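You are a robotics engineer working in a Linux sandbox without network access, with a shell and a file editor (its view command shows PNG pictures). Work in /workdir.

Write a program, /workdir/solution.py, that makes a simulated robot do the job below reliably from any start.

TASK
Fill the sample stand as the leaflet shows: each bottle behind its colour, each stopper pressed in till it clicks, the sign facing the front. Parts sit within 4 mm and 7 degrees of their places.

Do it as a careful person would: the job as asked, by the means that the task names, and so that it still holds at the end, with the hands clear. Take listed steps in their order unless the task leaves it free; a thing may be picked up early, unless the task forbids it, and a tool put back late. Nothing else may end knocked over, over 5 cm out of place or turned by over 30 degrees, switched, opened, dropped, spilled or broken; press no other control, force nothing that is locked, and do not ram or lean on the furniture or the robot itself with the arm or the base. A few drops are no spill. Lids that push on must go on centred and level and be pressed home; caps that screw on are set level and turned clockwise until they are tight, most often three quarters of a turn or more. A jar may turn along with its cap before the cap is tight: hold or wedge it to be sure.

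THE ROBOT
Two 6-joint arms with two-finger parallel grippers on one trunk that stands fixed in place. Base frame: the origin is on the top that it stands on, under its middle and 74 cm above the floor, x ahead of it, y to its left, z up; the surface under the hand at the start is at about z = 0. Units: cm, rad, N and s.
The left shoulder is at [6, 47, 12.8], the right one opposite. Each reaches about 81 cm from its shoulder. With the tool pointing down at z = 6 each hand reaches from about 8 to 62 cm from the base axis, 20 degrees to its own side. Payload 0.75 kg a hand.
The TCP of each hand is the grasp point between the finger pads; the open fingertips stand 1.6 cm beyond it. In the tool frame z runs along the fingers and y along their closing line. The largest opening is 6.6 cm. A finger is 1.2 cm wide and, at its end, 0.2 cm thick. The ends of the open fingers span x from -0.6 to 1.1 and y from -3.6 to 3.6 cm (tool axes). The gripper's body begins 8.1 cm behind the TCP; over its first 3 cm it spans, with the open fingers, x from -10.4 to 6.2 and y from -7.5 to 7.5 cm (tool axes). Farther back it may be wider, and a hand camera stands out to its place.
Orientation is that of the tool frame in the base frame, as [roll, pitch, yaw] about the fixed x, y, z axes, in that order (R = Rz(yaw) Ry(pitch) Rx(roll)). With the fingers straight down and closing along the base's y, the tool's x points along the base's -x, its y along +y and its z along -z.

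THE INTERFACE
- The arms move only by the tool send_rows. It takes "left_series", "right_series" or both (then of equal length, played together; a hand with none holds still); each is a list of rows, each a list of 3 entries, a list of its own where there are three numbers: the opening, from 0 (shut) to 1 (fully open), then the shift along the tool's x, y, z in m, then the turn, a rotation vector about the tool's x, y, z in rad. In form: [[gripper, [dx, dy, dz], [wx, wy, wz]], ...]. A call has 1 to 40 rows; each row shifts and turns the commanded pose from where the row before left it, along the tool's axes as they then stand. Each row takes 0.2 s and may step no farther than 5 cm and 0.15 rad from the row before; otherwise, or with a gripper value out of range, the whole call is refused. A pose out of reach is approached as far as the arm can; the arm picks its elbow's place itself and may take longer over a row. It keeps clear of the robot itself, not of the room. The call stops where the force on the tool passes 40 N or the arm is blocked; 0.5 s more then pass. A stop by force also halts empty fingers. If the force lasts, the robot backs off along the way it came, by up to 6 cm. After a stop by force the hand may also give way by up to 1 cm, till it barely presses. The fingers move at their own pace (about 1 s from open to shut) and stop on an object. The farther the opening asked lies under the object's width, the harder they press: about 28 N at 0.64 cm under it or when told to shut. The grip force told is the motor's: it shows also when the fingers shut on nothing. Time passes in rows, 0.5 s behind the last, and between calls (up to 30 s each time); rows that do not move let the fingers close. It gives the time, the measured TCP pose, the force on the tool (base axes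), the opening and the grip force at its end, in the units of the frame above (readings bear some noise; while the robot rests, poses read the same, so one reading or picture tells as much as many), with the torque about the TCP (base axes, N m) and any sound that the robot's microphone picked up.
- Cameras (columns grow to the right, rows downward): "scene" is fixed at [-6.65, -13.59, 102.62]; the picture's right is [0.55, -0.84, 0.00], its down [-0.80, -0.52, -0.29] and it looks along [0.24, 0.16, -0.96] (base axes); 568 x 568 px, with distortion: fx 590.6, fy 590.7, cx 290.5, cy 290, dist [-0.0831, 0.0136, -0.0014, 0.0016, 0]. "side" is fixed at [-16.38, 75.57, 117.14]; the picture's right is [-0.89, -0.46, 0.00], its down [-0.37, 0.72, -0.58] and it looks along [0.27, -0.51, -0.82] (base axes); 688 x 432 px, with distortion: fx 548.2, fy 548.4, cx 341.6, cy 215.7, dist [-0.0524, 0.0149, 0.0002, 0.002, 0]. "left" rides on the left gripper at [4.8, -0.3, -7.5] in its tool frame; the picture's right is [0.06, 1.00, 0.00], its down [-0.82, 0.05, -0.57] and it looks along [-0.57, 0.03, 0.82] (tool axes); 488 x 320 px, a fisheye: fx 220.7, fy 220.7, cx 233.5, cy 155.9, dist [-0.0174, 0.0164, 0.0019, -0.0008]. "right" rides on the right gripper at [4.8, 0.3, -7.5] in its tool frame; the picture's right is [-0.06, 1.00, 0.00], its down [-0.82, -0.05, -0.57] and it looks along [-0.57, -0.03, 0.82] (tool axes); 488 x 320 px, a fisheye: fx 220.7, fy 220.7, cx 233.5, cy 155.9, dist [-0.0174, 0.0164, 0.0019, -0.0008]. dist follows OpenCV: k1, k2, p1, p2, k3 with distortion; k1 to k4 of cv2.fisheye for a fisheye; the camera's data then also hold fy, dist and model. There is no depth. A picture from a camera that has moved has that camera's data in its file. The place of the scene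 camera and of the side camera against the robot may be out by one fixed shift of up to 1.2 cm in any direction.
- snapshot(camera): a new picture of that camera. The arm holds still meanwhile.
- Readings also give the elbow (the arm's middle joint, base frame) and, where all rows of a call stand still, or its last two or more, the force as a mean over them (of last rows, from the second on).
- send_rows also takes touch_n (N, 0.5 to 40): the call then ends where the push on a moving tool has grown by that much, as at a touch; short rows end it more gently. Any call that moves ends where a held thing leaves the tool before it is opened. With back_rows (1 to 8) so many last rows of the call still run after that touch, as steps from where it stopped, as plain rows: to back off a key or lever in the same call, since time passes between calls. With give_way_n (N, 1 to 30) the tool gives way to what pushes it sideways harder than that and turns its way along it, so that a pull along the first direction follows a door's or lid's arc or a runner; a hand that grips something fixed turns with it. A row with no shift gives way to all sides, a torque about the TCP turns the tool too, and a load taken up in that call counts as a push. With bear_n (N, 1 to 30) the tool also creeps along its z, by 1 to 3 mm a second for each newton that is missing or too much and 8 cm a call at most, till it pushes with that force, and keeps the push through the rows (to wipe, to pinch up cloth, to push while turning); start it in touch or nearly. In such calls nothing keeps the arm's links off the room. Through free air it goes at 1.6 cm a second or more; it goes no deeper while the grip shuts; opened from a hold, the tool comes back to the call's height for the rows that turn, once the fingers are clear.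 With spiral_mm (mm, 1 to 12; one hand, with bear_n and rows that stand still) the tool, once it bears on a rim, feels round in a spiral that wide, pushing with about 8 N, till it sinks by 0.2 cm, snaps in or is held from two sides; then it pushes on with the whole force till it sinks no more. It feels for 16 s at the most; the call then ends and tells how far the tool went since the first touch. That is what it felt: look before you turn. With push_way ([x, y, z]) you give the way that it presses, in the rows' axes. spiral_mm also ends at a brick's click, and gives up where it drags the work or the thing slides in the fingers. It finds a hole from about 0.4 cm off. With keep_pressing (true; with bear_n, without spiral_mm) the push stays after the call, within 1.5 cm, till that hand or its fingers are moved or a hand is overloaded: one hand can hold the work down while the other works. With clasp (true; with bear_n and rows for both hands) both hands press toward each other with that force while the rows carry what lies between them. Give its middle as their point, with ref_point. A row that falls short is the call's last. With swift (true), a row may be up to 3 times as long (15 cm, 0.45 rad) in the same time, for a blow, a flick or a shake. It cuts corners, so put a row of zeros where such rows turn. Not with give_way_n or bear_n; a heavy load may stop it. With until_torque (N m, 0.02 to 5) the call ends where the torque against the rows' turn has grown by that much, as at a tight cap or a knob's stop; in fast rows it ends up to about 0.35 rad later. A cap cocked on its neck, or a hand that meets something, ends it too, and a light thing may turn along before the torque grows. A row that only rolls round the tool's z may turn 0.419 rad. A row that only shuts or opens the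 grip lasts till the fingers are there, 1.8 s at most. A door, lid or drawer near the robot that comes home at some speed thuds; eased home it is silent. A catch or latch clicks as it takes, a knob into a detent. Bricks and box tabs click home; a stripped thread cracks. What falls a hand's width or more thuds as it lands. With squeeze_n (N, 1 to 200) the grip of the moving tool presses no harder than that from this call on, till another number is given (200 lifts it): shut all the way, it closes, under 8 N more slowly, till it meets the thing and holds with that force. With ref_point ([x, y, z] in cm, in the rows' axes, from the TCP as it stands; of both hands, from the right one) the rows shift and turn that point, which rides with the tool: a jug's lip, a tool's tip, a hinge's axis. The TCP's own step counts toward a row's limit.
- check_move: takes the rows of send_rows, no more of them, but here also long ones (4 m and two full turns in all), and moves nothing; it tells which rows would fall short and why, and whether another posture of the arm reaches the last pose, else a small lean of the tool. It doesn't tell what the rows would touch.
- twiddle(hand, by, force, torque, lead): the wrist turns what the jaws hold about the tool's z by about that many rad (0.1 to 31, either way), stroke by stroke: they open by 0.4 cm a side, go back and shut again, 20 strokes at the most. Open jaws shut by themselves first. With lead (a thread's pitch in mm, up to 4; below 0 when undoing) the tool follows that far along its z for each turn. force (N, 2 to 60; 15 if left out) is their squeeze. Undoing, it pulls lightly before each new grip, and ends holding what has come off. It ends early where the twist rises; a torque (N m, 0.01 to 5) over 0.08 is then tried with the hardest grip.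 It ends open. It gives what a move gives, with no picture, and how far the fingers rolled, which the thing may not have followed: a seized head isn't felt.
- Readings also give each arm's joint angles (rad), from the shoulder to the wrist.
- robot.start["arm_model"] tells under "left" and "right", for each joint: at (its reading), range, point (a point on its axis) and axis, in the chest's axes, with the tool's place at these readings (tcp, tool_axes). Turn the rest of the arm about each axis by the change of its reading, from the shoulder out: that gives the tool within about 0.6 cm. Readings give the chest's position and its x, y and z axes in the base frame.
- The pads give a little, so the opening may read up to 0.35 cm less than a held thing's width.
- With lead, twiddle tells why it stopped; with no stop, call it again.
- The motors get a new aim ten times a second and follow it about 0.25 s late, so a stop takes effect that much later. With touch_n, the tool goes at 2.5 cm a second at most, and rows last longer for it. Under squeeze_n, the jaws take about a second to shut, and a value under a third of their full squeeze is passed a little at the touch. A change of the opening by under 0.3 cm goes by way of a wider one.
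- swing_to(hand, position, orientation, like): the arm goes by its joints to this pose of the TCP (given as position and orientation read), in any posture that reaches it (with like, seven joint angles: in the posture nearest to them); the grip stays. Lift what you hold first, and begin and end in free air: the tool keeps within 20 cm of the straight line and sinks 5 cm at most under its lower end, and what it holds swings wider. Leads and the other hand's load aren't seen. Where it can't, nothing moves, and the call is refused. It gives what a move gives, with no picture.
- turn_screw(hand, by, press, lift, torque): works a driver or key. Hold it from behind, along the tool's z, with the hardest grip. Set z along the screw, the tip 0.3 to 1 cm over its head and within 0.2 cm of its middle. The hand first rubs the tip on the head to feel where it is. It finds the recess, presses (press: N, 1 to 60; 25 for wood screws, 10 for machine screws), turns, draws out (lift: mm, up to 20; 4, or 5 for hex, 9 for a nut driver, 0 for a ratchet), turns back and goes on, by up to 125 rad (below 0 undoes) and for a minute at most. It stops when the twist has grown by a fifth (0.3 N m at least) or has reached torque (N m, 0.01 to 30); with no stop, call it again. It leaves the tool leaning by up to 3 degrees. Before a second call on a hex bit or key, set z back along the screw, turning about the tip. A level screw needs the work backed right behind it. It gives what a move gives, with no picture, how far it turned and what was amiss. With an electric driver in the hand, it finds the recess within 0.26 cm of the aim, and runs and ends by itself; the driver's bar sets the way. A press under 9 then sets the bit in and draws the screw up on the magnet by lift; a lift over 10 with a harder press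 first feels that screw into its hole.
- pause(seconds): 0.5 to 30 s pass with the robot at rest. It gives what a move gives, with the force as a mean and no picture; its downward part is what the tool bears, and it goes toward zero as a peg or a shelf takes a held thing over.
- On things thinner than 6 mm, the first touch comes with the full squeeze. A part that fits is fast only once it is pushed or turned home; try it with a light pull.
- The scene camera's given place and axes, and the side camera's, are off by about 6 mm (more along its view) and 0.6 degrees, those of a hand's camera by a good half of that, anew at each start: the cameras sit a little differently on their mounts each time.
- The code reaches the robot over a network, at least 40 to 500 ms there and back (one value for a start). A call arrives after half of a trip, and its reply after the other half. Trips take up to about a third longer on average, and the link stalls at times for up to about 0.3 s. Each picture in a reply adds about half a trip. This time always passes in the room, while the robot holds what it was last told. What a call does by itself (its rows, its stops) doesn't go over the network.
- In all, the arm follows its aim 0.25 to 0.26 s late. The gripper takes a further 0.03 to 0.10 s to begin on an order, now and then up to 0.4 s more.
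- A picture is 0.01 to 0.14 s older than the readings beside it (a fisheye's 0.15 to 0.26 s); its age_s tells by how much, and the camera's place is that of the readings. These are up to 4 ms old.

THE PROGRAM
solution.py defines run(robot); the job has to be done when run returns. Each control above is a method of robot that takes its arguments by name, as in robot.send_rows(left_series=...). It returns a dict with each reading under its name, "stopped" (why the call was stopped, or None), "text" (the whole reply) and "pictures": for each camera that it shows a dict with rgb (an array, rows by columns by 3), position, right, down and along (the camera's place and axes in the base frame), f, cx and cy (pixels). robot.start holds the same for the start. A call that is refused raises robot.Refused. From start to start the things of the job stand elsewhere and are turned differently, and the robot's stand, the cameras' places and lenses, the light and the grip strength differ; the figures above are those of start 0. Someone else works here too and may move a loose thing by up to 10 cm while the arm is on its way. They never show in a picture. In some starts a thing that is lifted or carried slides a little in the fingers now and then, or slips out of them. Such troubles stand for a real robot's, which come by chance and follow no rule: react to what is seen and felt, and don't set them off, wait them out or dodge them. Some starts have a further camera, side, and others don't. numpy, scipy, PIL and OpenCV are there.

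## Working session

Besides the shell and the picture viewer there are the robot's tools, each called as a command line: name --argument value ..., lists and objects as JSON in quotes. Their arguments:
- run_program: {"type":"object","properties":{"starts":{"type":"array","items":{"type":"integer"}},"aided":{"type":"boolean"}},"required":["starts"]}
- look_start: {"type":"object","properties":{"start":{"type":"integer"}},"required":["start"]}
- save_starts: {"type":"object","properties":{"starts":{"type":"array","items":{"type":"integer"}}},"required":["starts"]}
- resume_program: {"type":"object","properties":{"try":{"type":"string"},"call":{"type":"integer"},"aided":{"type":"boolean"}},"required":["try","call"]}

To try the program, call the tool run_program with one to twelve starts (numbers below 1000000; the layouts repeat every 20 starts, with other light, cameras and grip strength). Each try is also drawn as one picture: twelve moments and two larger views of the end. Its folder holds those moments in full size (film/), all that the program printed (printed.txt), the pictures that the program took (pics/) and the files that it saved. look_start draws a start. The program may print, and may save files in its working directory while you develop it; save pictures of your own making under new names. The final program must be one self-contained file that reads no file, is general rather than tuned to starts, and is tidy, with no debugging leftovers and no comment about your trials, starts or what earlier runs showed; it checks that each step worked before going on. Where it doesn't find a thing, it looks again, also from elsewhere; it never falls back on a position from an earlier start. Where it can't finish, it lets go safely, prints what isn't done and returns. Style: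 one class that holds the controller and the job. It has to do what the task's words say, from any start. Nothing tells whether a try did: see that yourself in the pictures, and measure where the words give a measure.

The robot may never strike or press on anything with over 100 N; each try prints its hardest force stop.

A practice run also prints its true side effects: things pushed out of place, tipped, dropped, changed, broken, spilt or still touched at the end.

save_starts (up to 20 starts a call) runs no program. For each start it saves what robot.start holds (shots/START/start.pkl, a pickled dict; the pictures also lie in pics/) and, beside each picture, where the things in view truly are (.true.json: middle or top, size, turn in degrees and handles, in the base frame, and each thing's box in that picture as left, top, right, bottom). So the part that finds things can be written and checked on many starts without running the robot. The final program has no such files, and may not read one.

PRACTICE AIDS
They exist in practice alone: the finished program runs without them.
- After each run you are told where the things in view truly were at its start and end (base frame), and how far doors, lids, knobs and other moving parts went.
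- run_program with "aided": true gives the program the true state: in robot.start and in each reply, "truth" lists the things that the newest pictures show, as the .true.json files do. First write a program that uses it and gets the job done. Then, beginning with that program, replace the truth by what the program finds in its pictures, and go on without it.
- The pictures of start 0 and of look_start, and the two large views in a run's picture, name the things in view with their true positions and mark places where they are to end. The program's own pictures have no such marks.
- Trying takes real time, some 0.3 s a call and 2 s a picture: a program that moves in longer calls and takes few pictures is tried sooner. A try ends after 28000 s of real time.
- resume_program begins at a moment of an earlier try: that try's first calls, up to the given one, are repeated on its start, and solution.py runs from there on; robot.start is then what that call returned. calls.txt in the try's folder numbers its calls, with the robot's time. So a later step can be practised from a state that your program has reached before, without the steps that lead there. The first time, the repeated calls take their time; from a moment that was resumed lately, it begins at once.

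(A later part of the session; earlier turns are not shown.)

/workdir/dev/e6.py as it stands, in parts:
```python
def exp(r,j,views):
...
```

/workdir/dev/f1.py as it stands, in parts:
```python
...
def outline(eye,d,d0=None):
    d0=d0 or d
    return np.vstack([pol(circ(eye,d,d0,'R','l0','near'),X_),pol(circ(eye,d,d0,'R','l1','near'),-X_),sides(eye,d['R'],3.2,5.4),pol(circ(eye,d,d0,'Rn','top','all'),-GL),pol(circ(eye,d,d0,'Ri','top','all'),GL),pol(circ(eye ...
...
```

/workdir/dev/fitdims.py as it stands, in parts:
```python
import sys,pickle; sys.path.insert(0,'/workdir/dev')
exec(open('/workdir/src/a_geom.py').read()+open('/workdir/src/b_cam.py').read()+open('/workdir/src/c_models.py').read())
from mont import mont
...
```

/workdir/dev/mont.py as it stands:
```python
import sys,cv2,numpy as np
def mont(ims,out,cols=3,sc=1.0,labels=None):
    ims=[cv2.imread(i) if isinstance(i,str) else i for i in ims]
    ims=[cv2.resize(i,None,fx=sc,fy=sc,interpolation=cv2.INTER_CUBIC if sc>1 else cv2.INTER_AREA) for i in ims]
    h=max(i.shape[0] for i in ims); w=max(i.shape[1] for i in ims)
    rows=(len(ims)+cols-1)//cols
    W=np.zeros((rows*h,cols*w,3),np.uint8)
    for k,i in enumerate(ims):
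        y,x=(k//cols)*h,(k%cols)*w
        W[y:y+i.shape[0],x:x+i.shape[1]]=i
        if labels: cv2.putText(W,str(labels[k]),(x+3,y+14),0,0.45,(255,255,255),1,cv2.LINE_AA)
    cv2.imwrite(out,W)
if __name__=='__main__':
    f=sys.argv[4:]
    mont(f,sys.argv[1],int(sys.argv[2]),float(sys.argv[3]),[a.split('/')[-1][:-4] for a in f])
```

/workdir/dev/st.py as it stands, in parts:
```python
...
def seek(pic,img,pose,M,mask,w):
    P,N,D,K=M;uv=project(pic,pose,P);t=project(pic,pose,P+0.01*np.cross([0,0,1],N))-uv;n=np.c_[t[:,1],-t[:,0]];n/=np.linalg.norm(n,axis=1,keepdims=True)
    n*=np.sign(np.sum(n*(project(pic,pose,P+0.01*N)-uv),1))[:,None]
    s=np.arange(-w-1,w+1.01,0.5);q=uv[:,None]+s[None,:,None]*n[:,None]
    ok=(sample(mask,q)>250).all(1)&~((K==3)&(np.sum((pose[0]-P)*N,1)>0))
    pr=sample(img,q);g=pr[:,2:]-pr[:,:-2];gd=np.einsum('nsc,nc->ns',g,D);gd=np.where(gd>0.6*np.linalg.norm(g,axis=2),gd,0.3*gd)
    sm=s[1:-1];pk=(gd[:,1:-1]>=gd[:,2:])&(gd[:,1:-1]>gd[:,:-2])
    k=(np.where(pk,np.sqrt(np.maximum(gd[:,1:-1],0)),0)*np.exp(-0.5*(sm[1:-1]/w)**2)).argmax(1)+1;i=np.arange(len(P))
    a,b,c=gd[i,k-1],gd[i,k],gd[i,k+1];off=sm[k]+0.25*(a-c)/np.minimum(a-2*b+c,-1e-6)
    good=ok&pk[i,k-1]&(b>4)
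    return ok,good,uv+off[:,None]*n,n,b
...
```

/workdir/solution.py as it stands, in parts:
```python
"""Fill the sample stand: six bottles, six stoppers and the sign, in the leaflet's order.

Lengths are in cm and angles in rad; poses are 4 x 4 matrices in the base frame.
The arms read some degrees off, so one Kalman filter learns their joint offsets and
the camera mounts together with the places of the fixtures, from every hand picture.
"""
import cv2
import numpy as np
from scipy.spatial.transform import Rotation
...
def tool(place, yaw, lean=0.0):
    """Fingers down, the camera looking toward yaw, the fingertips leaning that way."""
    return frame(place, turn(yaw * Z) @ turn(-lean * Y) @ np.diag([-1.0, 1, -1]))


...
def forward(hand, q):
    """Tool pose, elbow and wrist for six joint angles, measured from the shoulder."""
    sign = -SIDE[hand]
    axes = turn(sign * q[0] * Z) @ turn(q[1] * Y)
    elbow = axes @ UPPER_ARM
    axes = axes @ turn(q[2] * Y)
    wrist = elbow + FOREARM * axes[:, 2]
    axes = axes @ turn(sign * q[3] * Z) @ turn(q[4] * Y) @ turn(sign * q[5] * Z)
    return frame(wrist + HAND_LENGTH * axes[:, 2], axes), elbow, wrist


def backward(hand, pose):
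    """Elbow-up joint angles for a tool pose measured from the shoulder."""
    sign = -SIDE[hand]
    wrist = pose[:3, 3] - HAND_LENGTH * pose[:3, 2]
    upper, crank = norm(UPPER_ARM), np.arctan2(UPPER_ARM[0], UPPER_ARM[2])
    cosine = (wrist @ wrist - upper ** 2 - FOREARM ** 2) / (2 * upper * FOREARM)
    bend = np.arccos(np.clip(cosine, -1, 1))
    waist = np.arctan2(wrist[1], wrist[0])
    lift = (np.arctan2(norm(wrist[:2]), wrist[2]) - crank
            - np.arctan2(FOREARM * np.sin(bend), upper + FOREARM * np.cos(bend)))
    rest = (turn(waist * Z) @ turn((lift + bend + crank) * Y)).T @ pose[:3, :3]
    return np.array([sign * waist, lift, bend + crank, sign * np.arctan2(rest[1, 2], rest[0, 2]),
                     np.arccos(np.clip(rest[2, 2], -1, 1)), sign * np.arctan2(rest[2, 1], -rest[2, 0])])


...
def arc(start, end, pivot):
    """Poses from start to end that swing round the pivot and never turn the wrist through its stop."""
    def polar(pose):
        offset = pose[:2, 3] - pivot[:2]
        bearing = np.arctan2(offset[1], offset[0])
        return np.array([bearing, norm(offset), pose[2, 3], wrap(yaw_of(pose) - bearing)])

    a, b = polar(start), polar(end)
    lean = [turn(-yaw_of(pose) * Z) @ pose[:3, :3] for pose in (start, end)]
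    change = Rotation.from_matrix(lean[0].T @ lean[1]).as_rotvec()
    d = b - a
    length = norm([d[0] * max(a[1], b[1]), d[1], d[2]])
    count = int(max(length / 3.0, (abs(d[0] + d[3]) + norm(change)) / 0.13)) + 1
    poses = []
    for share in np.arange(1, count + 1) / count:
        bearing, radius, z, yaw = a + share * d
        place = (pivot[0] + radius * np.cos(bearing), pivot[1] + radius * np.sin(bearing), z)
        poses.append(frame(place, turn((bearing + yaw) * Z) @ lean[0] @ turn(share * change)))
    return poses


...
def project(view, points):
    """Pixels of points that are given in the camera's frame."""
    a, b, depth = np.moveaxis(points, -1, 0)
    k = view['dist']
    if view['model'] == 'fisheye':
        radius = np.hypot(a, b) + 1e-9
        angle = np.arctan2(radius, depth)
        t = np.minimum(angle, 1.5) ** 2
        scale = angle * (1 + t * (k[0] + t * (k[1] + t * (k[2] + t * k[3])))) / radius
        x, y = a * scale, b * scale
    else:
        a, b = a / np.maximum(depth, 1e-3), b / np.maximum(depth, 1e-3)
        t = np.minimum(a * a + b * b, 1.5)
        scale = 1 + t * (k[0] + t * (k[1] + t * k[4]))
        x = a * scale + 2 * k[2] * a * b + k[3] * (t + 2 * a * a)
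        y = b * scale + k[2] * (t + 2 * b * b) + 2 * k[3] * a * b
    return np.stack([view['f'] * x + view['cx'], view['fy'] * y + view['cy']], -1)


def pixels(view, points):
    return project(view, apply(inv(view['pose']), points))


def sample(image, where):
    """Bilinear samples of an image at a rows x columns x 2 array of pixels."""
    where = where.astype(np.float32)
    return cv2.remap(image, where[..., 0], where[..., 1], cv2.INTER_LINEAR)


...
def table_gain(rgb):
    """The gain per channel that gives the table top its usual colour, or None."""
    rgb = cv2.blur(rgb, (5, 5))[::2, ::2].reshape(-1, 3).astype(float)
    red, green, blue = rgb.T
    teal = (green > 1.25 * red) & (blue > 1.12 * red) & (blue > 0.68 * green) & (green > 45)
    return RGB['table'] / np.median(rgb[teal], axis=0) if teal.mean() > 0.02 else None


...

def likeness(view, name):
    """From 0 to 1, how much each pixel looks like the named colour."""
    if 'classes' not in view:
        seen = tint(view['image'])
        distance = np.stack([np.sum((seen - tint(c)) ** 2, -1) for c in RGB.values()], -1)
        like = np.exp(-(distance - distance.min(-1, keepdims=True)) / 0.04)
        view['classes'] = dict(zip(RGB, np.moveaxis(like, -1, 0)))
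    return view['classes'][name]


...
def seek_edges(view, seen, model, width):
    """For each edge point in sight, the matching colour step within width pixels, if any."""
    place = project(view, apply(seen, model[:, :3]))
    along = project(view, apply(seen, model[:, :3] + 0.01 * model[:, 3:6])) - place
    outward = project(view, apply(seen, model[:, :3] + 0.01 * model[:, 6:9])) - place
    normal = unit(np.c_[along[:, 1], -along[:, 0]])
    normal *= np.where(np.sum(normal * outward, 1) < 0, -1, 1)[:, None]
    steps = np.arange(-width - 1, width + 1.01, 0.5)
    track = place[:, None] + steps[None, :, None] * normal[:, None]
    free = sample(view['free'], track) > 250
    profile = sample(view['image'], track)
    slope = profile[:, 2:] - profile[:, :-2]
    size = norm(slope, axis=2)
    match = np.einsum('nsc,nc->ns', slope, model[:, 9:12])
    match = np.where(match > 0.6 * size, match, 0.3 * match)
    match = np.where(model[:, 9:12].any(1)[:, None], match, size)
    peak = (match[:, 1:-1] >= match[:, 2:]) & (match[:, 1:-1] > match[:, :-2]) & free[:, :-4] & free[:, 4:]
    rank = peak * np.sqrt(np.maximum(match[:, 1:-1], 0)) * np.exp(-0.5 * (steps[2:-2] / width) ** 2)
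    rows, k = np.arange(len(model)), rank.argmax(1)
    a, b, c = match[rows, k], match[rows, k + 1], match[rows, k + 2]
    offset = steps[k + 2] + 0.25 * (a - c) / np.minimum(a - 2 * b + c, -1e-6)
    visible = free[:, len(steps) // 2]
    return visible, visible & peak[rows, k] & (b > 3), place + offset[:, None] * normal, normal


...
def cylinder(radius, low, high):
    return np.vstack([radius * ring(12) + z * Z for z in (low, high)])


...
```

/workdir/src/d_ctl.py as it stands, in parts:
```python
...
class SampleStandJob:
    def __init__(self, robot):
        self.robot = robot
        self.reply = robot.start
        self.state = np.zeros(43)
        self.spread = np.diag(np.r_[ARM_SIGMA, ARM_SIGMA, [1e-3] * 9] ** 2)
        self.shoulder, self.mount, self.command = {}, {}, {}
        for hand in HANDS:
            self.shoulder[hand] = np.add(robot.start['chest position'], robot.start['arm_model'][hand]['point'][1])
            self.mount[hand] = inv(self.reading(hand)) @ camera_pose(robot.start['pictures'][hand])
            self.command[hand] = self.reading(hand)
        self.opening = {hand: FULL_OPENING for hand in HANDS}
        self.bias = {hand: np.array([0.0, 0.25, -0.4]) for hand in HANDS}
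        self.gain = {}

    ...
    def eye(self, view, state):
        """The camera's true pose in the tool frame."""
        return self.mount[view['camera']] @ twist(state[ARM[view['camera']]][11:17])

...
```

```bash
cd /workdir && mkdir -p old && cp -r src old/src1
sed -i 's#/workdir/src/#/workdir/old/src1/#g' dev/fitdims.py
cat > src/a_geom.py <<'E'
"""Fill the sample stand: six bottles, six stoppers and the sign, in the leaflet's order.

Lengths are in cm and angles in rad; poses are 4 x 4 matrices in the base frame.
The arms read some degrees off, so one Kalman filter learns their joint offsets and
the camera mounts together with the poses of all things, from edges in the pictures.
A part that no single hand can take all the way is passed on: bottles and stoppers
by way of a free spot on the table, the sign from hand to hand.
"""
import cv2
import numpy as np
from scipy.spatial.transform import Rotation

HANDS = ('left', 'right')
OTHER = {'left': 'right', 'right': 'left'}
SIDE = {'left': 1, 'right': -1}
X, Y, Z = np.eye(3)
inv = np.linalg.inv
norm = np.linalg.norm


# ------------------------------------------------------------------ poses

def turn(vector):
    return cv2.Rodrigues(np.asarray(vector, float))[0]


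def frame(place=(0, 0, 0), axes=np.eye(3)):
    pose = np.eye(4)
    pose[:3, :3], pose[:3, 3] = axes, place
    return pose


def twist(x):
    return frame(x[:3], turn(x[3:]))


def untwist(pose):
    return np.r_[pose[:3, 3], Rotation.from_matrix(pose[:3, :3]).as_rotvec()]


def adjoint(pose):
    axes = pose[:3, :3]
    return np.block([[axes, np.cross(pose[:3, 3], axes.T).T], [np.zeros((3, 3)), axes]])


def flat(x, y, yaw=0.0, z=0.0):
    return frame((x, y, z), turn(yaw * Z))


def raised(pose, height):
    return frame(height * Z) @ pose


def apply(pose, points):
    """Points moved by one pose, or by each of a stack of poses."""
    shift = pose[:, None, :3, 3] if pose.ndim == 3 else pose[:3, 3]
    return np.asarray(points) @ np.swapaxes(pose[..., :3, :3], -1, -2) + shift


def unit(vectors):
    return vectors / (norm(vectors, axis=-1, keepdims=True) + 1e-12)


def wrap(angle):
    return (angle + np.pi) % (2 * np.pi) - np.pi


def heading(vector):
    return np.arctan2(vector[1], vector[0])


def yaw_of(pose):
    return np.arctan2(-pose[0, 1], pose[1, 1])


def tilt_of(pose):
    return np.arccos(np.clip(pose[2, 2], -1, 1))


def circle(count):
    return np.arange(count) * 2 * np.pi / count


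def ring(count):
    return np.c_[np.cos(circle(count)), np.sin(circle(count)), np.zeros(count)]


def grid(*axes):
    return np.stack(np.meshgrid(*axes, indexing='ij'), -1).reshape(-1, len(axes)).astype(float)


def line(start, end, step=2.0, angle=0.12):
    shift = end[:3, 3] - start[:3, 3]
    change = untwist(inv(start) @ end)[3:]
    count = int(max(norm(shift) / step, norm(change) / angle)) + 1
    return [frame(start[:3, 3] + share * shift, start[:3, :3] @ turn(share * change))
            for share in np.arange(1, count + 1) / count]


# ------------------------------------------------------------------ solids

def block(half, low, high, pose=np.eye(4), radius=0.0):
    """An upright box whose upright edges are rounded by the radius."""
    return pose @ frame((low + high) / 2 * Z), np.array([*half, (high - low) / 2]), radius


def post(radius, low, high, pose=np.eye(4)):
    return block((radius, radius), low, high, pose, radius)


def rod(start, end, radius):
    along = unit(end - start)
    across = unit(np.cross(along, (0.01, 0.02, 1)))
    return post(radius, -2, norm(end - start) + 2, frame(start, np.c_[across, np.cross(along, across), along]))


def moved(pose, solids):
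    return [(pose @ place, half, radius) for place, half, radius in solids]


def skin(solids):
    """Points over the surface of the solids."""
    parts = []
    for pose, half, radius in solids:
        if radius:
            points = np.vstack([radius * ring(10) + z * Z for z in np.linspace(-half[2], half[2], 4)])
        else:
            points = grid(*[np.linspace(-size, size, int(size) + 2) for size in half])
        parts.append(apply(pose, points))
    return np.vstack(parts)


def distance(points, solids, limit=6.0):
    """Signed distance of each point from the nearest solid, up to the limit."""
    nearest = np.full(points.shape[:-1], limit)
    low, high = points.reshape(-1, 3).min(0), points.reshape(-1, 3).max(0)
    for pose, half, radius in solids:
        extent = abs(pose[:3, :3]) @ half + limit
        if np.any(pose[:3, 3] + extent < low) or np.any(pose[:3, 3] - extent > high):
            continue
        x, y, z = np.moveaxis(abs((points - pose[:3, 3]) @ pose[:3, :3]) - half + (radius, radius, 0), -1, 0)
        side = np.hypot(np.maximum(x, 0), np.maximum(y, 0)) + np.minimum(np.maximum(x, y), 0) - radius
        outside = np.hypot(np.maximum(side, 0), np.maximum(z, 0))
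        nearest = np.minimum(nearest, outside + np.minimum(np.maximum(side, z), 0))
    return nearest


def blocked(eye, points, solids):
    """Which of the points a solid hides from the eye."""
    hidden = np.zeros(len(points), bool)
    end = 1 - 0.25 / norm(points - eye, axis=1)
    for pose, half, radius in solids:
        if radius:
            pose = pose @ flat(0, 0, heading((eye - pose[:3, 3]) @ pose[:3, :3]))
        start, way = (eye - pose[:3, 3]) @ pose[:3, :3], (points - eye) @ pose[:3, :3] + 1e-9
        size = half + (0.1, 0.1, 0)
        a, b = (-size - start) / way, (size - start) / way
        enter, leave = np.minimum(a, b).max(1), np.maximum(a, b).min(1)
        hidden |= (enter < leave) & (enter > 0) & (enter < end)
    return hidden


# ------------------------------------------------------------------ arm and hand

UPPER_ARM, FOREARM, HAND_LENGTH = np.array([5.955, 0, 30.0]), 30.0, 19.97
JOINT_MIN = np.array([-2.6, -1.7, 0.42, -2.9, 0.15, -2.95])
JOINT_MAX = np.array([2.6, 1.19, 3.05, 2.9, 2.15, 2.95])
FULL_OPENING = 6.6
PAD = np.array([0.27, 0, 1.0])      # where the fingers press, in the tool frame
ARM_BASE = [post(11.5, 0, 1.5), post(7.0, 1.5, 8), post(6.0, 8, 17), block((7, 5), 0, 6, frame(-13 * X))]
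TRUNK = post(5.5, 0, 90)
GRIPPER = [block((5.1, 7.5), -12.5, -8.1, frame(1.1 * X)), block((3.8, 3.0), -14.5, -8.1, frame(-7.7 * X)),
           block((1.5, 1.5), -9, -7, frame(4.8 * X))]
# Rows of z, least and greatest x, and how far a finger's faces lie outside the opening there.
FINGER = ((1.6, -0.2, 0.8, 0, 0.45), (0.6, -0.5, 1.1, 0.1, 0.8), (-0.5, -0.9, 1.3, 0.2, 1.2),
          (-1.6, -1.3, 1.5, 0.3, 1.7), (-2.8, -1.7, 1.9, 0.4, 2.9), (-4.3, -2.2, 2.1, 0.6, 4.0),
          (-6.2, -2.8, 2.3, 0.8, 4.2))


def tool(place, yaw, lean=0.0):
    """Fingers down, the camera looking toward yaw, the fingertips leaning that way."""
    return frame(place, turn(yaw * Z) @ turn(-lean * Y) @ np.diag([-1.0, 1, -1]))


def pinch(place, yaw, lean):
    """The tool's pose with its pads at the place."""
    return tool(place, yaw, lean) @ frame(-PAD)


def forward(hand, q):
    """Tool pose, elbow and wrist for six joint angles, measured from the shoulder."""
    sign = -SIDE[hand]
    axes = turn(sign * q[0] * Z) @ turn(q[1] * Y)
    elbow = axes @ UPPER_ARM
    axes = axes @ turn(q[2] * Y)
    wrist = elbow + FOREARM * axes[:, 2]
    axes = axes @ turn(sign * q[3] * Z) @ turn(q[4] * Y) @ turn(sign * q[5] * Z)
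    return frame(wrist + HAND_LENGTH * axes[:, 2], axes), elbow, wrist


def backward(hand, pose):
    """Elbow-up joint angles for a tool pose measured from the shoulder."""
    sign = -SIDE[hand]
    wrist = pose[:3, 3] - HAND_LENGTH * pose[:3, 2]
    upper, crank = norm(UPPER_ARM), np.arctan2(UPPER_ARM[0], UPPER_ARM[2])
    cosine = (wrist @ wrist - upper ** 2 - FOREARM ** 2) / (2 * upper * FOREARM)
    bend = np.arccos(np.clip(cosine, -1, 1))
    waist = heading(wrist)
    lift = (np.arctan2(norm(wrist[:2]), wrist[2]) - crank
            - np.arctan2(FOREARM * np.sin(bend), upper + FOREARM * np.cos(bend)))
    rest = (turn(waist * Z) @ turn((lift + bend + crank) * Y)).T @ pose[:3, :3]
    return np.array([sign * waist, lift, bend + crank, sign * heading(rest[:, 2]),
                     tilt_of(rest), sign * np.arctan2(rest[2, 1], -rest[2, 0])])


def hand_points(opening):
    """Points over the fingers and the gripper, in the tool frame, and the room that each needs."""
    points = [skin(GRIPPER), grid([-3, 3], [-3, 3], [-15, -18, -21])]
    for z, low, high, inner, outer in FINGER:
        across = opening / 2 + np.linspace(inner, outer, 3)
        points.append(grid(np.linspace(low, high, 3), np.r_[across, -across], [z]))
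    points = np.vstack(points)
    return points, np.interp(points[:, 2], (-8, 0.6, 1.6), (0.8, 0.25, 0.1))


def arc(start, end, pivot):
    """Poses from start to end that swing round the pivot and never turn the wrist through its stop."""
    def polar(pose):
        wrist = pose[:3, 3] - HAND_LENGTH * pose[:3, 2] - pivot
        return np.array([heading(wrist), norm(wrist[:2]), wrist[2], wrap(yaw_of(pose) - heading(wrist))])

    first, way = polar(start), polar(end) - polar(start)
    lean = [turn(-yaw_of(pose) * Z) @ pose[:3, :3] for pose in (start, end)]
    change = Rotation.from_matrix(lean[0].T @ lean[1]).as_rotvec()
    length = norm([way[0] * (first[1] + max(way[1], 0)), way[1], way[2]]) + HAND_LENGTH * norm(change)
    count = int(max(length / 3.0, (abs(way[0] + way[3]) + norm(change)) / 0.13)) + 1
    poses = []
    for share in np.arange(1, count + 1) / count:
        bearing, radius, z, yaw = first + share * way
        axes = turn((bearing + yaw) * Z) @ lean[0] @ turn(share * change)
        wrist = pivot + (radius * np.cos(bearing), radius * np.sin(bearing), z)
        poses.append(frame(wrist + HAND_LENGTH * axes[:, 2], axes))
    return poses


E
cat > src/b_cam.py <<'E'
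# ------------------------------------------------------------------ pictures

# Colours as they look once the picture is balanced on the table top.
RGB = {name: np.array(colour, float) for name, colour in {
    'table': (75, 125, 112), 'wood': (165, 142, 82), 'dark': (40, 36, 28), 'paper': (166, 180, 159),
    'purple': (66, 42, 52), 'tray': (100, 97, 73), 'cork': (125, 96, 60),
    'red patch': (190, 78, 60), 'yellow patch': (217, 212, 60), 'orange patch': (215, 142, 50),
    'green patch': (74, 138, 81), 'brown patch': (118, 84, 58), 'black patch': (62, 69, 64),
    'red label': (125, 57, 46), 'yellow label': (132, 128, 28), 'orange label': (148, 90, 23),
    'green label': (51, 96, 53), 'brown label': (79, 57, 38), 'black label': (46, 53, 49),
    'red spice': (104, 107, 89), 'yellow spice': (148, 148, 95), 'orange spice': (170, 139, 87),
    'green spice': (134, 121, 91), 'brown spice': (122, 108, 91), 'black spice': (90, 97, 87)}.items()}


def camera_pose(picture):
    axes = np.c_[picture['right'], picture['down'], picture['along']]
    return frame(picture['position'], Rotation.from_matrix(axes).as_matrix())


def project(view, points):
    """Pixels of points that are given in the camera's frame."""
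    a, b, depth = np.moveaxis(points, -1, 0)
    k = view['dist']
    if view['model'] == 'fisheye':
        radius = np.hypot(a, b) + 1e-9
        angle = np.arctan2(radius, depth)
        t = np.minimum(angle, 1.5) ** 2
        scale = angle * (1 + t * (k[0] + t * (k[1] + t * (k[2] + t * k[3])))) / radius
        x, y = a * scale, b * scale
    else:
        a, b = a / np.maximum(depth, 1e-3), b / np.maximum(depth, 1e-3)
        t = np.minimum(a * a + b * b, 1.5)
        scale = 1 + t * (k[0] + t * (k[1] + t * k[4]))
        x = a * scale + 2 * k[2] * a * b + k[3] * (t + 2 * a * a)
        y = b * scale + k[2] * (t + 2 * b * b) + 2 * k[3] * a * b
    return np.stack([view['f'] * x + view['cx'], view['fy'] * y + view['cy']], -1)


def cells(view, poses, points):
    """Row and column indices of the points, placed by each pose; those outside fall on the border."""
    where = project(view, apply(inv(view['pose']) @ poses, points))
    where = np.clip(where + 0.5, 0, np.subtract(view['free'].shape[::-1], 1)).astype(int)
    return where[..., 1], where[..., 0]


def sample(image, where):
    """Bilinear samples of an image at a rows x columns x 2 array of pixels."""
    where = where.astype(np.float32)
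    return cv2.remap(image, where[..., 0], where[..., 1], cv2.INTER_LINEAR)


def table_gain(rgb):
    """The gain per channel that gives the table top its usual colour, or None."""
    rgb = cv2.blur(rgb, (5, 5))[::2, ::2].reshape(-1, 3).astype(float)
    red, green, blue = rgb.T
    teal = (green > 1.25 * red) & (blue > 1.12 * red) & (blue > 0.68 * green) & (green > 45)
    return RGB['table'] / np.median(rgb[teal], axis=0) if teal.mean() > 0.02 else None


def tint(rgb):
    """Two numbers for the hue and one, of little weight, for the brightness."""
    log = np.log(np.asarray(rgb, np.float32) + 12)
    return np.stack([log[..., 0] - log[..., 1] + 0.06, log[..., 2] - log[..., 1] + 0.1, 0.2 * log.mean(-1)], -1)


def likeness(view, colour):
    """From 0 to 1, how much each pixel looks like the named colour."""
    if colour not in view['likeness']:
        wanted = tint(RGB[colour])
        tolerance = 0.11 + 0.3 * norm(wanted[:2])
        view['likeness'][colour] = np.exp(-np.sum((view['tint'] - wanted) ** 2, -1) / tolerance ** 2)
    return view['likeness'][colour]


def rate(view, marks, poses):
    """How well the picture shows coloured marks at each pose: near 1 if all match, below 0 if none.

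    marks lists (points, colour, weight); a negative weight asks for any other colour."""
    total = np.zeros(len(poses))
    for points, colour, weight in marks:
        evidence = (likeness(view, colour) - 0.35) * (view['free'] > 0)
        total += weight * evidence[cells(view, poses, points)].mean(1)
    return total / sum(0.65 * weight if weight > 0 else -0.35 * weight for _, _, weight in marks)


def facing(poses, eye):
    """The poses, turned about their z until their x faces the eye."""
    x, y, _ = np.einsum('ni,nij->jn', eye - poses[:, :3, 3], poses[:, :3, :3])
    spin = np.tile(np.eye(4), (len(poses), 1, 1))
    spin[:, :3, :3] = Rotation.from_rotvec(np.outer(np.arctan2(y, x), Z)).as_matrix()
    return poses @ spin


def scatter(places, attitudes):
    """Every attitude (a pose) shifted to every place."""
    poses = np.repeat(np.array(attitudes)[None], len(places), 0)
    poses[:, :, :3, 3] += places[:, None]
    return poses.reshape(-1, 4, 4)


def square(centre, reach, step):
    offsets = step * np.arange(-round(reach / step), round(reach / step) + 1)
    return grid(centre[0] + offsets, centre[1] + offsets, [0])


def edges(points, along, outward, step, purity=0.6, weight=1.0):
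    """Rows of place, direction, outward direction, outward step of colour, purity and weight.

    The purity is how closely the step in the picture has to match."""
    points = np.asarray(points, float)
    parts = [np.broadcast_to(part, points.shape) for part in (points, along, outward, unit(np.array(step, float)))]
    return np.c_[np.hstack(parts), np.full(len(points), purity), np.full(len(points), weight)]


def seek_edges(view, seen, model, width):
    """For each edge point in sight, the matching colour step within width pixels, if any."""
    place = project(view, apply(seen, model[:, :3]))
    along = project(view, apply(seen, model[:, :3] + 0.01 * model[:, 3:6])) - place
    outward = project(view, apply(seen, model[:, :3] + 0.01 * model[:, 6:9])) - place
    normal = unit(np.c_[along[:, 1], -along[:, 0]])
    normal *= np.where(np.sum(normal * outward, 1) < 0, -1, 1)[:, None]
    steps = np.arange(-width - 1, width + 1.01, 0.5)
    track = place[:, None] + steps[None, :, None] * normal[:, None]
    free = sample(view['free'], track) > 250
    profile = sample(view['image'], track)
    slope = profile[:, 2:] - profile[:, :-2]
    match = np.einsum('nsc,nc->ns', slope, model[:, 9:12])
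    match = np.where(match > model[:, 12:13] * norm(slope, axis=2), match, 0.3 * match)
    peak = (match[:, 1:-1] >= match[:, 2:]) & (match[:, 1:-1] > match[:, :-2]) & free[:, :-4] & free[:, 4:]
    rank = peak * np.sqrt(np.maximum(match[:, 1:-1], 0)) * np.exp(-0.5 * (steps[2:-2] / width) ** 2)
    rows, k = np.arange(len(model)), rank.argmax(1)
    a, b, c = match[rows, k], match[rows, k + 1], match[rows, k + 2]
    offset = steps[k + 2] + 0.25 * (a - c) / np.minimum(a - 2 * b + c, -1e-6)
    visible = free[:, len(steps) // 2]
    return visible, visible & peak[rows, k] & (b > 2), place + offset[:, None] * normal, normal


def fit_edges(view, seen, spread, outline, widths, x):
    """Refine a thing's pose in the camera's frame, given with its covariance in its own frame.

    outline(eye) gives the edges that show from the eye; the search begins at the offset x.
    Returns the offset, its covariance, how many edge points fit and their share of those in sight."""
    prior = inv(spread)
    for width in widths:
        pose = seen @ twist(x)
        model = outline(inv(pose)[:3, 3])
        if len(model) < 8:
            return x, spread, 0, 0.0
        visible, found, target, normal = seek_edges(view, pose, model, width)
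        if found.sum() < 8:
            return x, spread, 0, 0.0
        points, target, normal = model[found, :3], target[found], normal[found]
        for _ in range(4):
            local = apply(seen @ twist(x), points)
            place = project(view, local)
            miss = np.sum((place - target) * normal, 1)
            slope = np.stack([np.sum((project(view, local + 1e-3 * d) - place) * normal, 1)
                              for d in seen[:3, :3].T], 1) * 1e3
            jacobian = np.c_[slope, np.cross(points @ turn(x[3:]).T, slope)]
            weight = model[found, 13] / (1 + (miss / (0.22 * width)) ** 2) / (0.25 * width ** 2)
            information = jacobian.T @ (jacobian * weight[:, None]) + prior
            x = x - np.linalg.solve(information, jacobian.T @ (weight * miss) + prior @ x)
    good = int(np.sum(abs(miss) < 0.5 * widths[-1]))
    return x, inv(information), good, good / visible.sum()


E
cat > src/c_models.py <<'E'
# ------------------------------------------------------------------ the things
# Each thing's frame lies under its middle, z up; the front of the stand and the sign is toward -y.

BOTTLES = ('red', 'yellow', 'orange', 'green', 'brown', 'black')
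STOPPERS = tuple(f'stopper {number}' for number in range(1, 7))
PARTS = BOTTLES + STOPPERS + ('sign',)
KIND = {**{name: name for name in ('stand', 'tray', 'leaflet', 'holder', 'sign')},
        **dict.fromkeys(BOTTLES, 'bottle'), **dict.fromkeys(STOPPERS, 'stopper')}
ROUND = ('bottle', 'stopper')

STAND_TOP, STAND_HALF = 4.0, (16.38, 5.12)
HOLES = np.c_[5.2 * (np.arange(6) - 2.5), np.full(6, -0.6), np.zeros(6)]
HOLE_FLOOR, HOLE_RADIUS, PATCH_Y, PATCH_HALF = 1.4, 1.91, -3.85, (2.0, 0.85)
SLOT_FLOOR, SLOT_Y, SLOT_HALF = 2.05, 3.61, (10.06, 0.435)
SIGN_HALF = np.array([10.0, 0.4, 7.25])
TRAY_SEATS = grid([-5.5, 0, 5.5], [-2.8, 2.8], [0.7])
STOPPER_SEAT = 7.1                  # above the foot of its bottle
LEAFLET_FACE = frame(-9.65 * Y, turn(-0.468 * X))
SOLIDS = {
    'stand': [block((16.5, 5.2), 0, STAND_TOP)],
    'tray': [block((8.3, 5.5), 0, 1.8)],
    'holder': [block((11.6, 2.0), 0, 2.4)],
    'leaflet': [block((21.5, 3), 0, 30, LEAFLET_FACE @ frame(2.5 * Y))],
    'sign': [block(SIGN_HALF[:2], 0, 2 * SIGN_HALF[2])],
    'bottle': [post(1.7, 0, 6.7), post(1.25, 6.7, 8.2)],
    'stopper': [post(0.9, 0, 1.1), post(1.35, 1.1, 2.6)]}
CORE = {'stand': (0, 2.2, STAND_TOP), 'tray': (0, 0, 1.8), 'leaflet': (0, -4, 11), 'sign': (0, 0, 14),
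        'bottle': (0, 0, 5.5), 'stopper': (0, 0, 2.3)}
FINGER_LINES = np.array([[(0.628, 0, 1.481), (-0.112, 0, 1.488)],
                         [(-0.112, 0, 1.488), (-2.704, 0.726, -5.7)],
                         [(0.858, 0.121, 1.6), (1.697, 1.973, -2.6)]])
GLASS = np.array([0.3, 0.5, 0.8])   # the step of colour into glass
FROM_CORK, FROM_PURPLE = (-0.6, 0.8, 0), (-0.35, 0.9, 0.05)


def rectangle(x, y, z, half, spacing):
    """Points round a level rectangle, with their directions and outward directions."""
    points, outward = [], []
    for axis, other in ((0, 1), (1, 0)):
        count = int(2 * half[other] / spacing) + 1
        for side in (-1, 1):
            for share in (np.arange(count) + 0.5) / count * 2 - 1:
                out = side * np.eye(3)[axis]
                points.append((x, y, z) + half[axis] * out + share * (half[other] - 0.15) * np.eye(3)[other])
                outward.append(out)
    return np.array(points), np.cross(Z, outward), np.array(outward)


def hoop(radius, z, count=32):
    """Points round a level circle, with their directions and outward directions."""
    return radius * ring(count) + z * Z, np.cross(Z, ring(count)), ring(count)


def band(radius, angles, heights):
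    return np.array([(radius * np.cos(angle), radius * np.sin(angle), z) for angle in angles for z in heights])


def toward(model, eye):
    """For each edge point, the cosine between its outward direction and the way to the eye."""
    return np.sum(unit(eye - model[:, :3]) * model[:, 6:9], 1)


def belt(eye, radius, z, outward, step, **options):
    """The part in sight of an edge round a cylinder."""
    model = edges(*hoop(radius, z), step, **options)
    model = model[toward(model, eye) > 0.08]
    model[:, 6:9] = outward
    return model


def flanks(eye, radius, low, high, step, **options):
    """The two straight outlines of a cylinder."""
    spread = np.arccos(min(radius / (norm(eye[:2]) + 1e-9), 1))
    parts = []
    for angle in (heading(eye) - spread, heading(eye) + spread):
        points = band(radius, [angle], np.arange(low, high, 0.35))
        parts.append(edges(points, Z, band(1, [angle], [0]), step, **options))
    return np.vstack(parts)[:None if spread > 0.7 else 0]


STAND_PRINT = np.vstack(
    [edges(hole + hoop(HOLE_RADIUS, STAND_TOP, 20)[0], *hoop(1, 0, 20)[1:], RGB['wood'] - RGB['dark'], weight=0.3)
     for hole in HOLES]
    + [edges(*rectangle(hole[0], PATCH_Y, STAND_TOP, PATCH_HALF, 0.5), RGB['wood'] - RGB[colour + ' patch'])
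       for hole, colour in zip(HOLES, BOTTLES)]
    + [edges(*rectangle(0, SLOT_Y, STAND_TOP, SLOT_HALF, 0.7), RGB['wood'] - RGB['dark'])])
STAND_RIM = edges(*rectangle(0, 0, STAND_TOP, STAND_HALF, 0.8), RGB['table'] - RGB['wood'], weight=0.6)


def stand_outline(eye):
    return np.vstack([STAND_PRINT, STAND_RIM[toward(STAND_RIM, eye) < 0]])


def bottle_outline(eye, colour):
    label, spice = RGB[colour + ' label'], RGB[colour + ' spice']
    parts = [belt(eye, 1.7, 2.8, -Z, spice - label), belt(eye, 1.7, 5.68, Z, spice - label),
             flanks(eye, 1.7, 3.0, 5.6, RGB['table'] - label, purity=0.2),
             belt(eye, 1.65, 0.1, -Z, RGB['table'] - spice, purity=0.2, weight=0.3)]
    if unit(eye - 8.2 * Z)[2] > 0.5:
        throat = edges(*hoop(0.995, 6.97), GLASS)
        parts += [edges(*hoop(1.245, 8.2), -GLASS), edges(*hoop(0.995, 8.2), GLASS),
                  throat[(toward(throat, eye) < -0.15) & (unit(eye - 8.2 * Z)[2] > 0.65)]]
    else:
        parts.append(flanks(eye, 1.245, 7.1, 8.1, -GLASS))
    return np.vstack(parts)


def stopper_outline(eye):
    parts = [flanks(eye, 1.35, 1.25, 2.5, FROM_CORK, purity=0)]
    for radius, z, side in ((1.32, 2.57, 1), (1.35, 1.1, -1)):
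        rim = edges(*hoop(radius, z), FROM_CORK, purity=0)
        parts.append(rim[toward(rim, eye) * side * (eye[2] - z) < 0])
    return np.vstack(parts)


def sign_outline(eye):
    """The edges of the board that have the background beside them."""
    middle = SIGN_HALF[2] * Z
    parts = []
    for axis in range(3):
        a, b = (axis + 1) % 3, (axis + 2) % 3
        for side_a, side_b in grid([-1, 1], [-1, 1]):
            shown = [side * (eye - middle)[k] > SIGN_HALF[k] for k, side in ((a, side_a), (b, side_b))]
            if shown[0] != shown[1]:
                out_a, out_b = side_a * np.eye(3)[a], side_b * np.eye(3)[b]
                along = np.linspace(-1, 1, int(4 * SIGN_HALF[axis]) + 3) * (SIGN_HALF[axis] - 0.2)
                points = middle + SIGN_HALF * (out_a + out_b) + np.outer(along, np.eye(3)[axis])
                parts.append(edges(points, np.eye(3)[axis], out_b if shown[0] else out_a, FROM_PURPLE, purity=0))
    return np.vstack(parts)


def finger_lines(opening, side):
    return (FINGER_LINES + opening / 2 * Y) * (1, side, 1)


def finger_outline(opening):
    parts = []
    for side in (-1, 1):
        shares = (np.linspace(0.2, 0.8, 6), np.linspace(0.05, 0.9, 22), np.linspace(0.06, 0.8, 18))
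        for (a, b), share, outward in zip(finger_lines(opening, side), shares, (-side * Y, -side * Y, X)):
            parts.append(edges(a + share[:, None] * (b - a), b - a, outward, (1, 1.2, 1)))
    return np.vstack(parts)


OUTLINES = {'stand': stand_outline, 'sign': sign_outline, **dict.fromkeys(STOPPERS, stopper_outline),
            **{colour: lambda eye, colour=colour: bottle_outline(eye, colour) for colour in BOTTLES}}

# Coloured marks by which things are searched for; the x of a round thing faces the camera.
MARKS = {
    'stand': [(grid(hole[0] + np.array([-1.2, 0, 1.2]), PATCH_Y + np.array([-0.3, 0.3]), [STAND_TOP]),
               colour + ' patch', 0.5) for hole, colour in zip(HOLES, BOTTLES)]
    + [(np.vstack([grid(np.linspace(-15.6, 15.6, 13), [2.2], [STAND_TOP]),
                   grid(np.linspace(-15.6, 15.6, 7), [-2.2, -0.6], [STAND_TOP]),
                   grid([-15, -12.5, 12.5, 15], [4.2], [STAND_TOP])]), 'wood', 3),
       (np.vstack([HOLES + STAND_TOP * Z, grid(np.linspace(-9, 9, 7), [SLOT_Y], [STAND_TOP])]), 'wood', -0.6),
       (rectangle(0, 0, 2.0, (19, 7.7), 4)[0], 'wood', -1.2)],
    'tray': [(np.vstack([grid([-7.6, -2.75, 2.75, 7.6], [-4.8, -1.5, 1.5, 4.8], [1.8]),
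                         grid([-5.5, 0, 5.5], [0], [1.8])]), 'tray', 2),
             (TRAY_SEATS + 2.5 * Z, 'cork', 0.7),
             (rectangle(0, 0, 0.9, (9.6, 6.8), 3)[0], 'table', 1.5)],
    'leaflet': [(apply(LEAFLET_FACE, grid(np.linspace(-20, 20, 9), [0], [1, 5, 12, 20, 28])), 'paper', 2),
                (apply(LEAFLET_FACE, grid([-22, 22], [0], [2, 6, 10])), 'paper', -1),
                (grid(np.linspace(-20, 20, 9), [-10.6], [0]), 'table', 1)],
    'sign': [(grid(np.linspace(-9.4, 9.4, 7), [0], [3.5, 6, 8.3, 14.3]), 'purple', 3),
             (np.vstack([grid([-10.7, 10.7], [0], [4, 8, 12, 14]),
                         grid(np.linspace(-9, 9, 5), [-1.4, 1.4], [2.4])]), 'purple', -1.5),
             (grid(np.linspace(-11, 11, 6), [-1.4, 1.4], [2.4]), 'table', -1)],
    **dict.fromkeys(STOPPERS, [(np.vstack([hoop(1.0, 2.6, 8)[0], hoop(0.4, 2.6, 4)[0]]), 'cork', 2),
                               (band(1.9, np.linspace(1.2, 5.08, 8), [2.6]), 'cork', -1.5),
                               (band(2.0, np.linspace(-0.8, 0.8, 3), [1.1]), 'cork', -0.5)]),
    **{colour: [(band(1.7, np.linspace(-0.9, 0.9, 5), [3.4, 5.0]), colour + ' label', 2),
                (np.vstack([band(1.5, np.linspace(-1.2, 1.2, 5), [6.3]), band(1.7, [-0.5, 0.5], [1.6])]),
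                 colour + ' spice', 2),
                (band(2.4, [-1.5, 1.5], [1.5, 4, 6.5]), 'table', 0.8)] for colour in BOTTLES}}
PRINT_MARKS = [(grid(np.linspace(-8, 8, 9), [0], [9.8, 11.2, 12.8]), 'purple', -1)]


E
```

```text
(no output)
```

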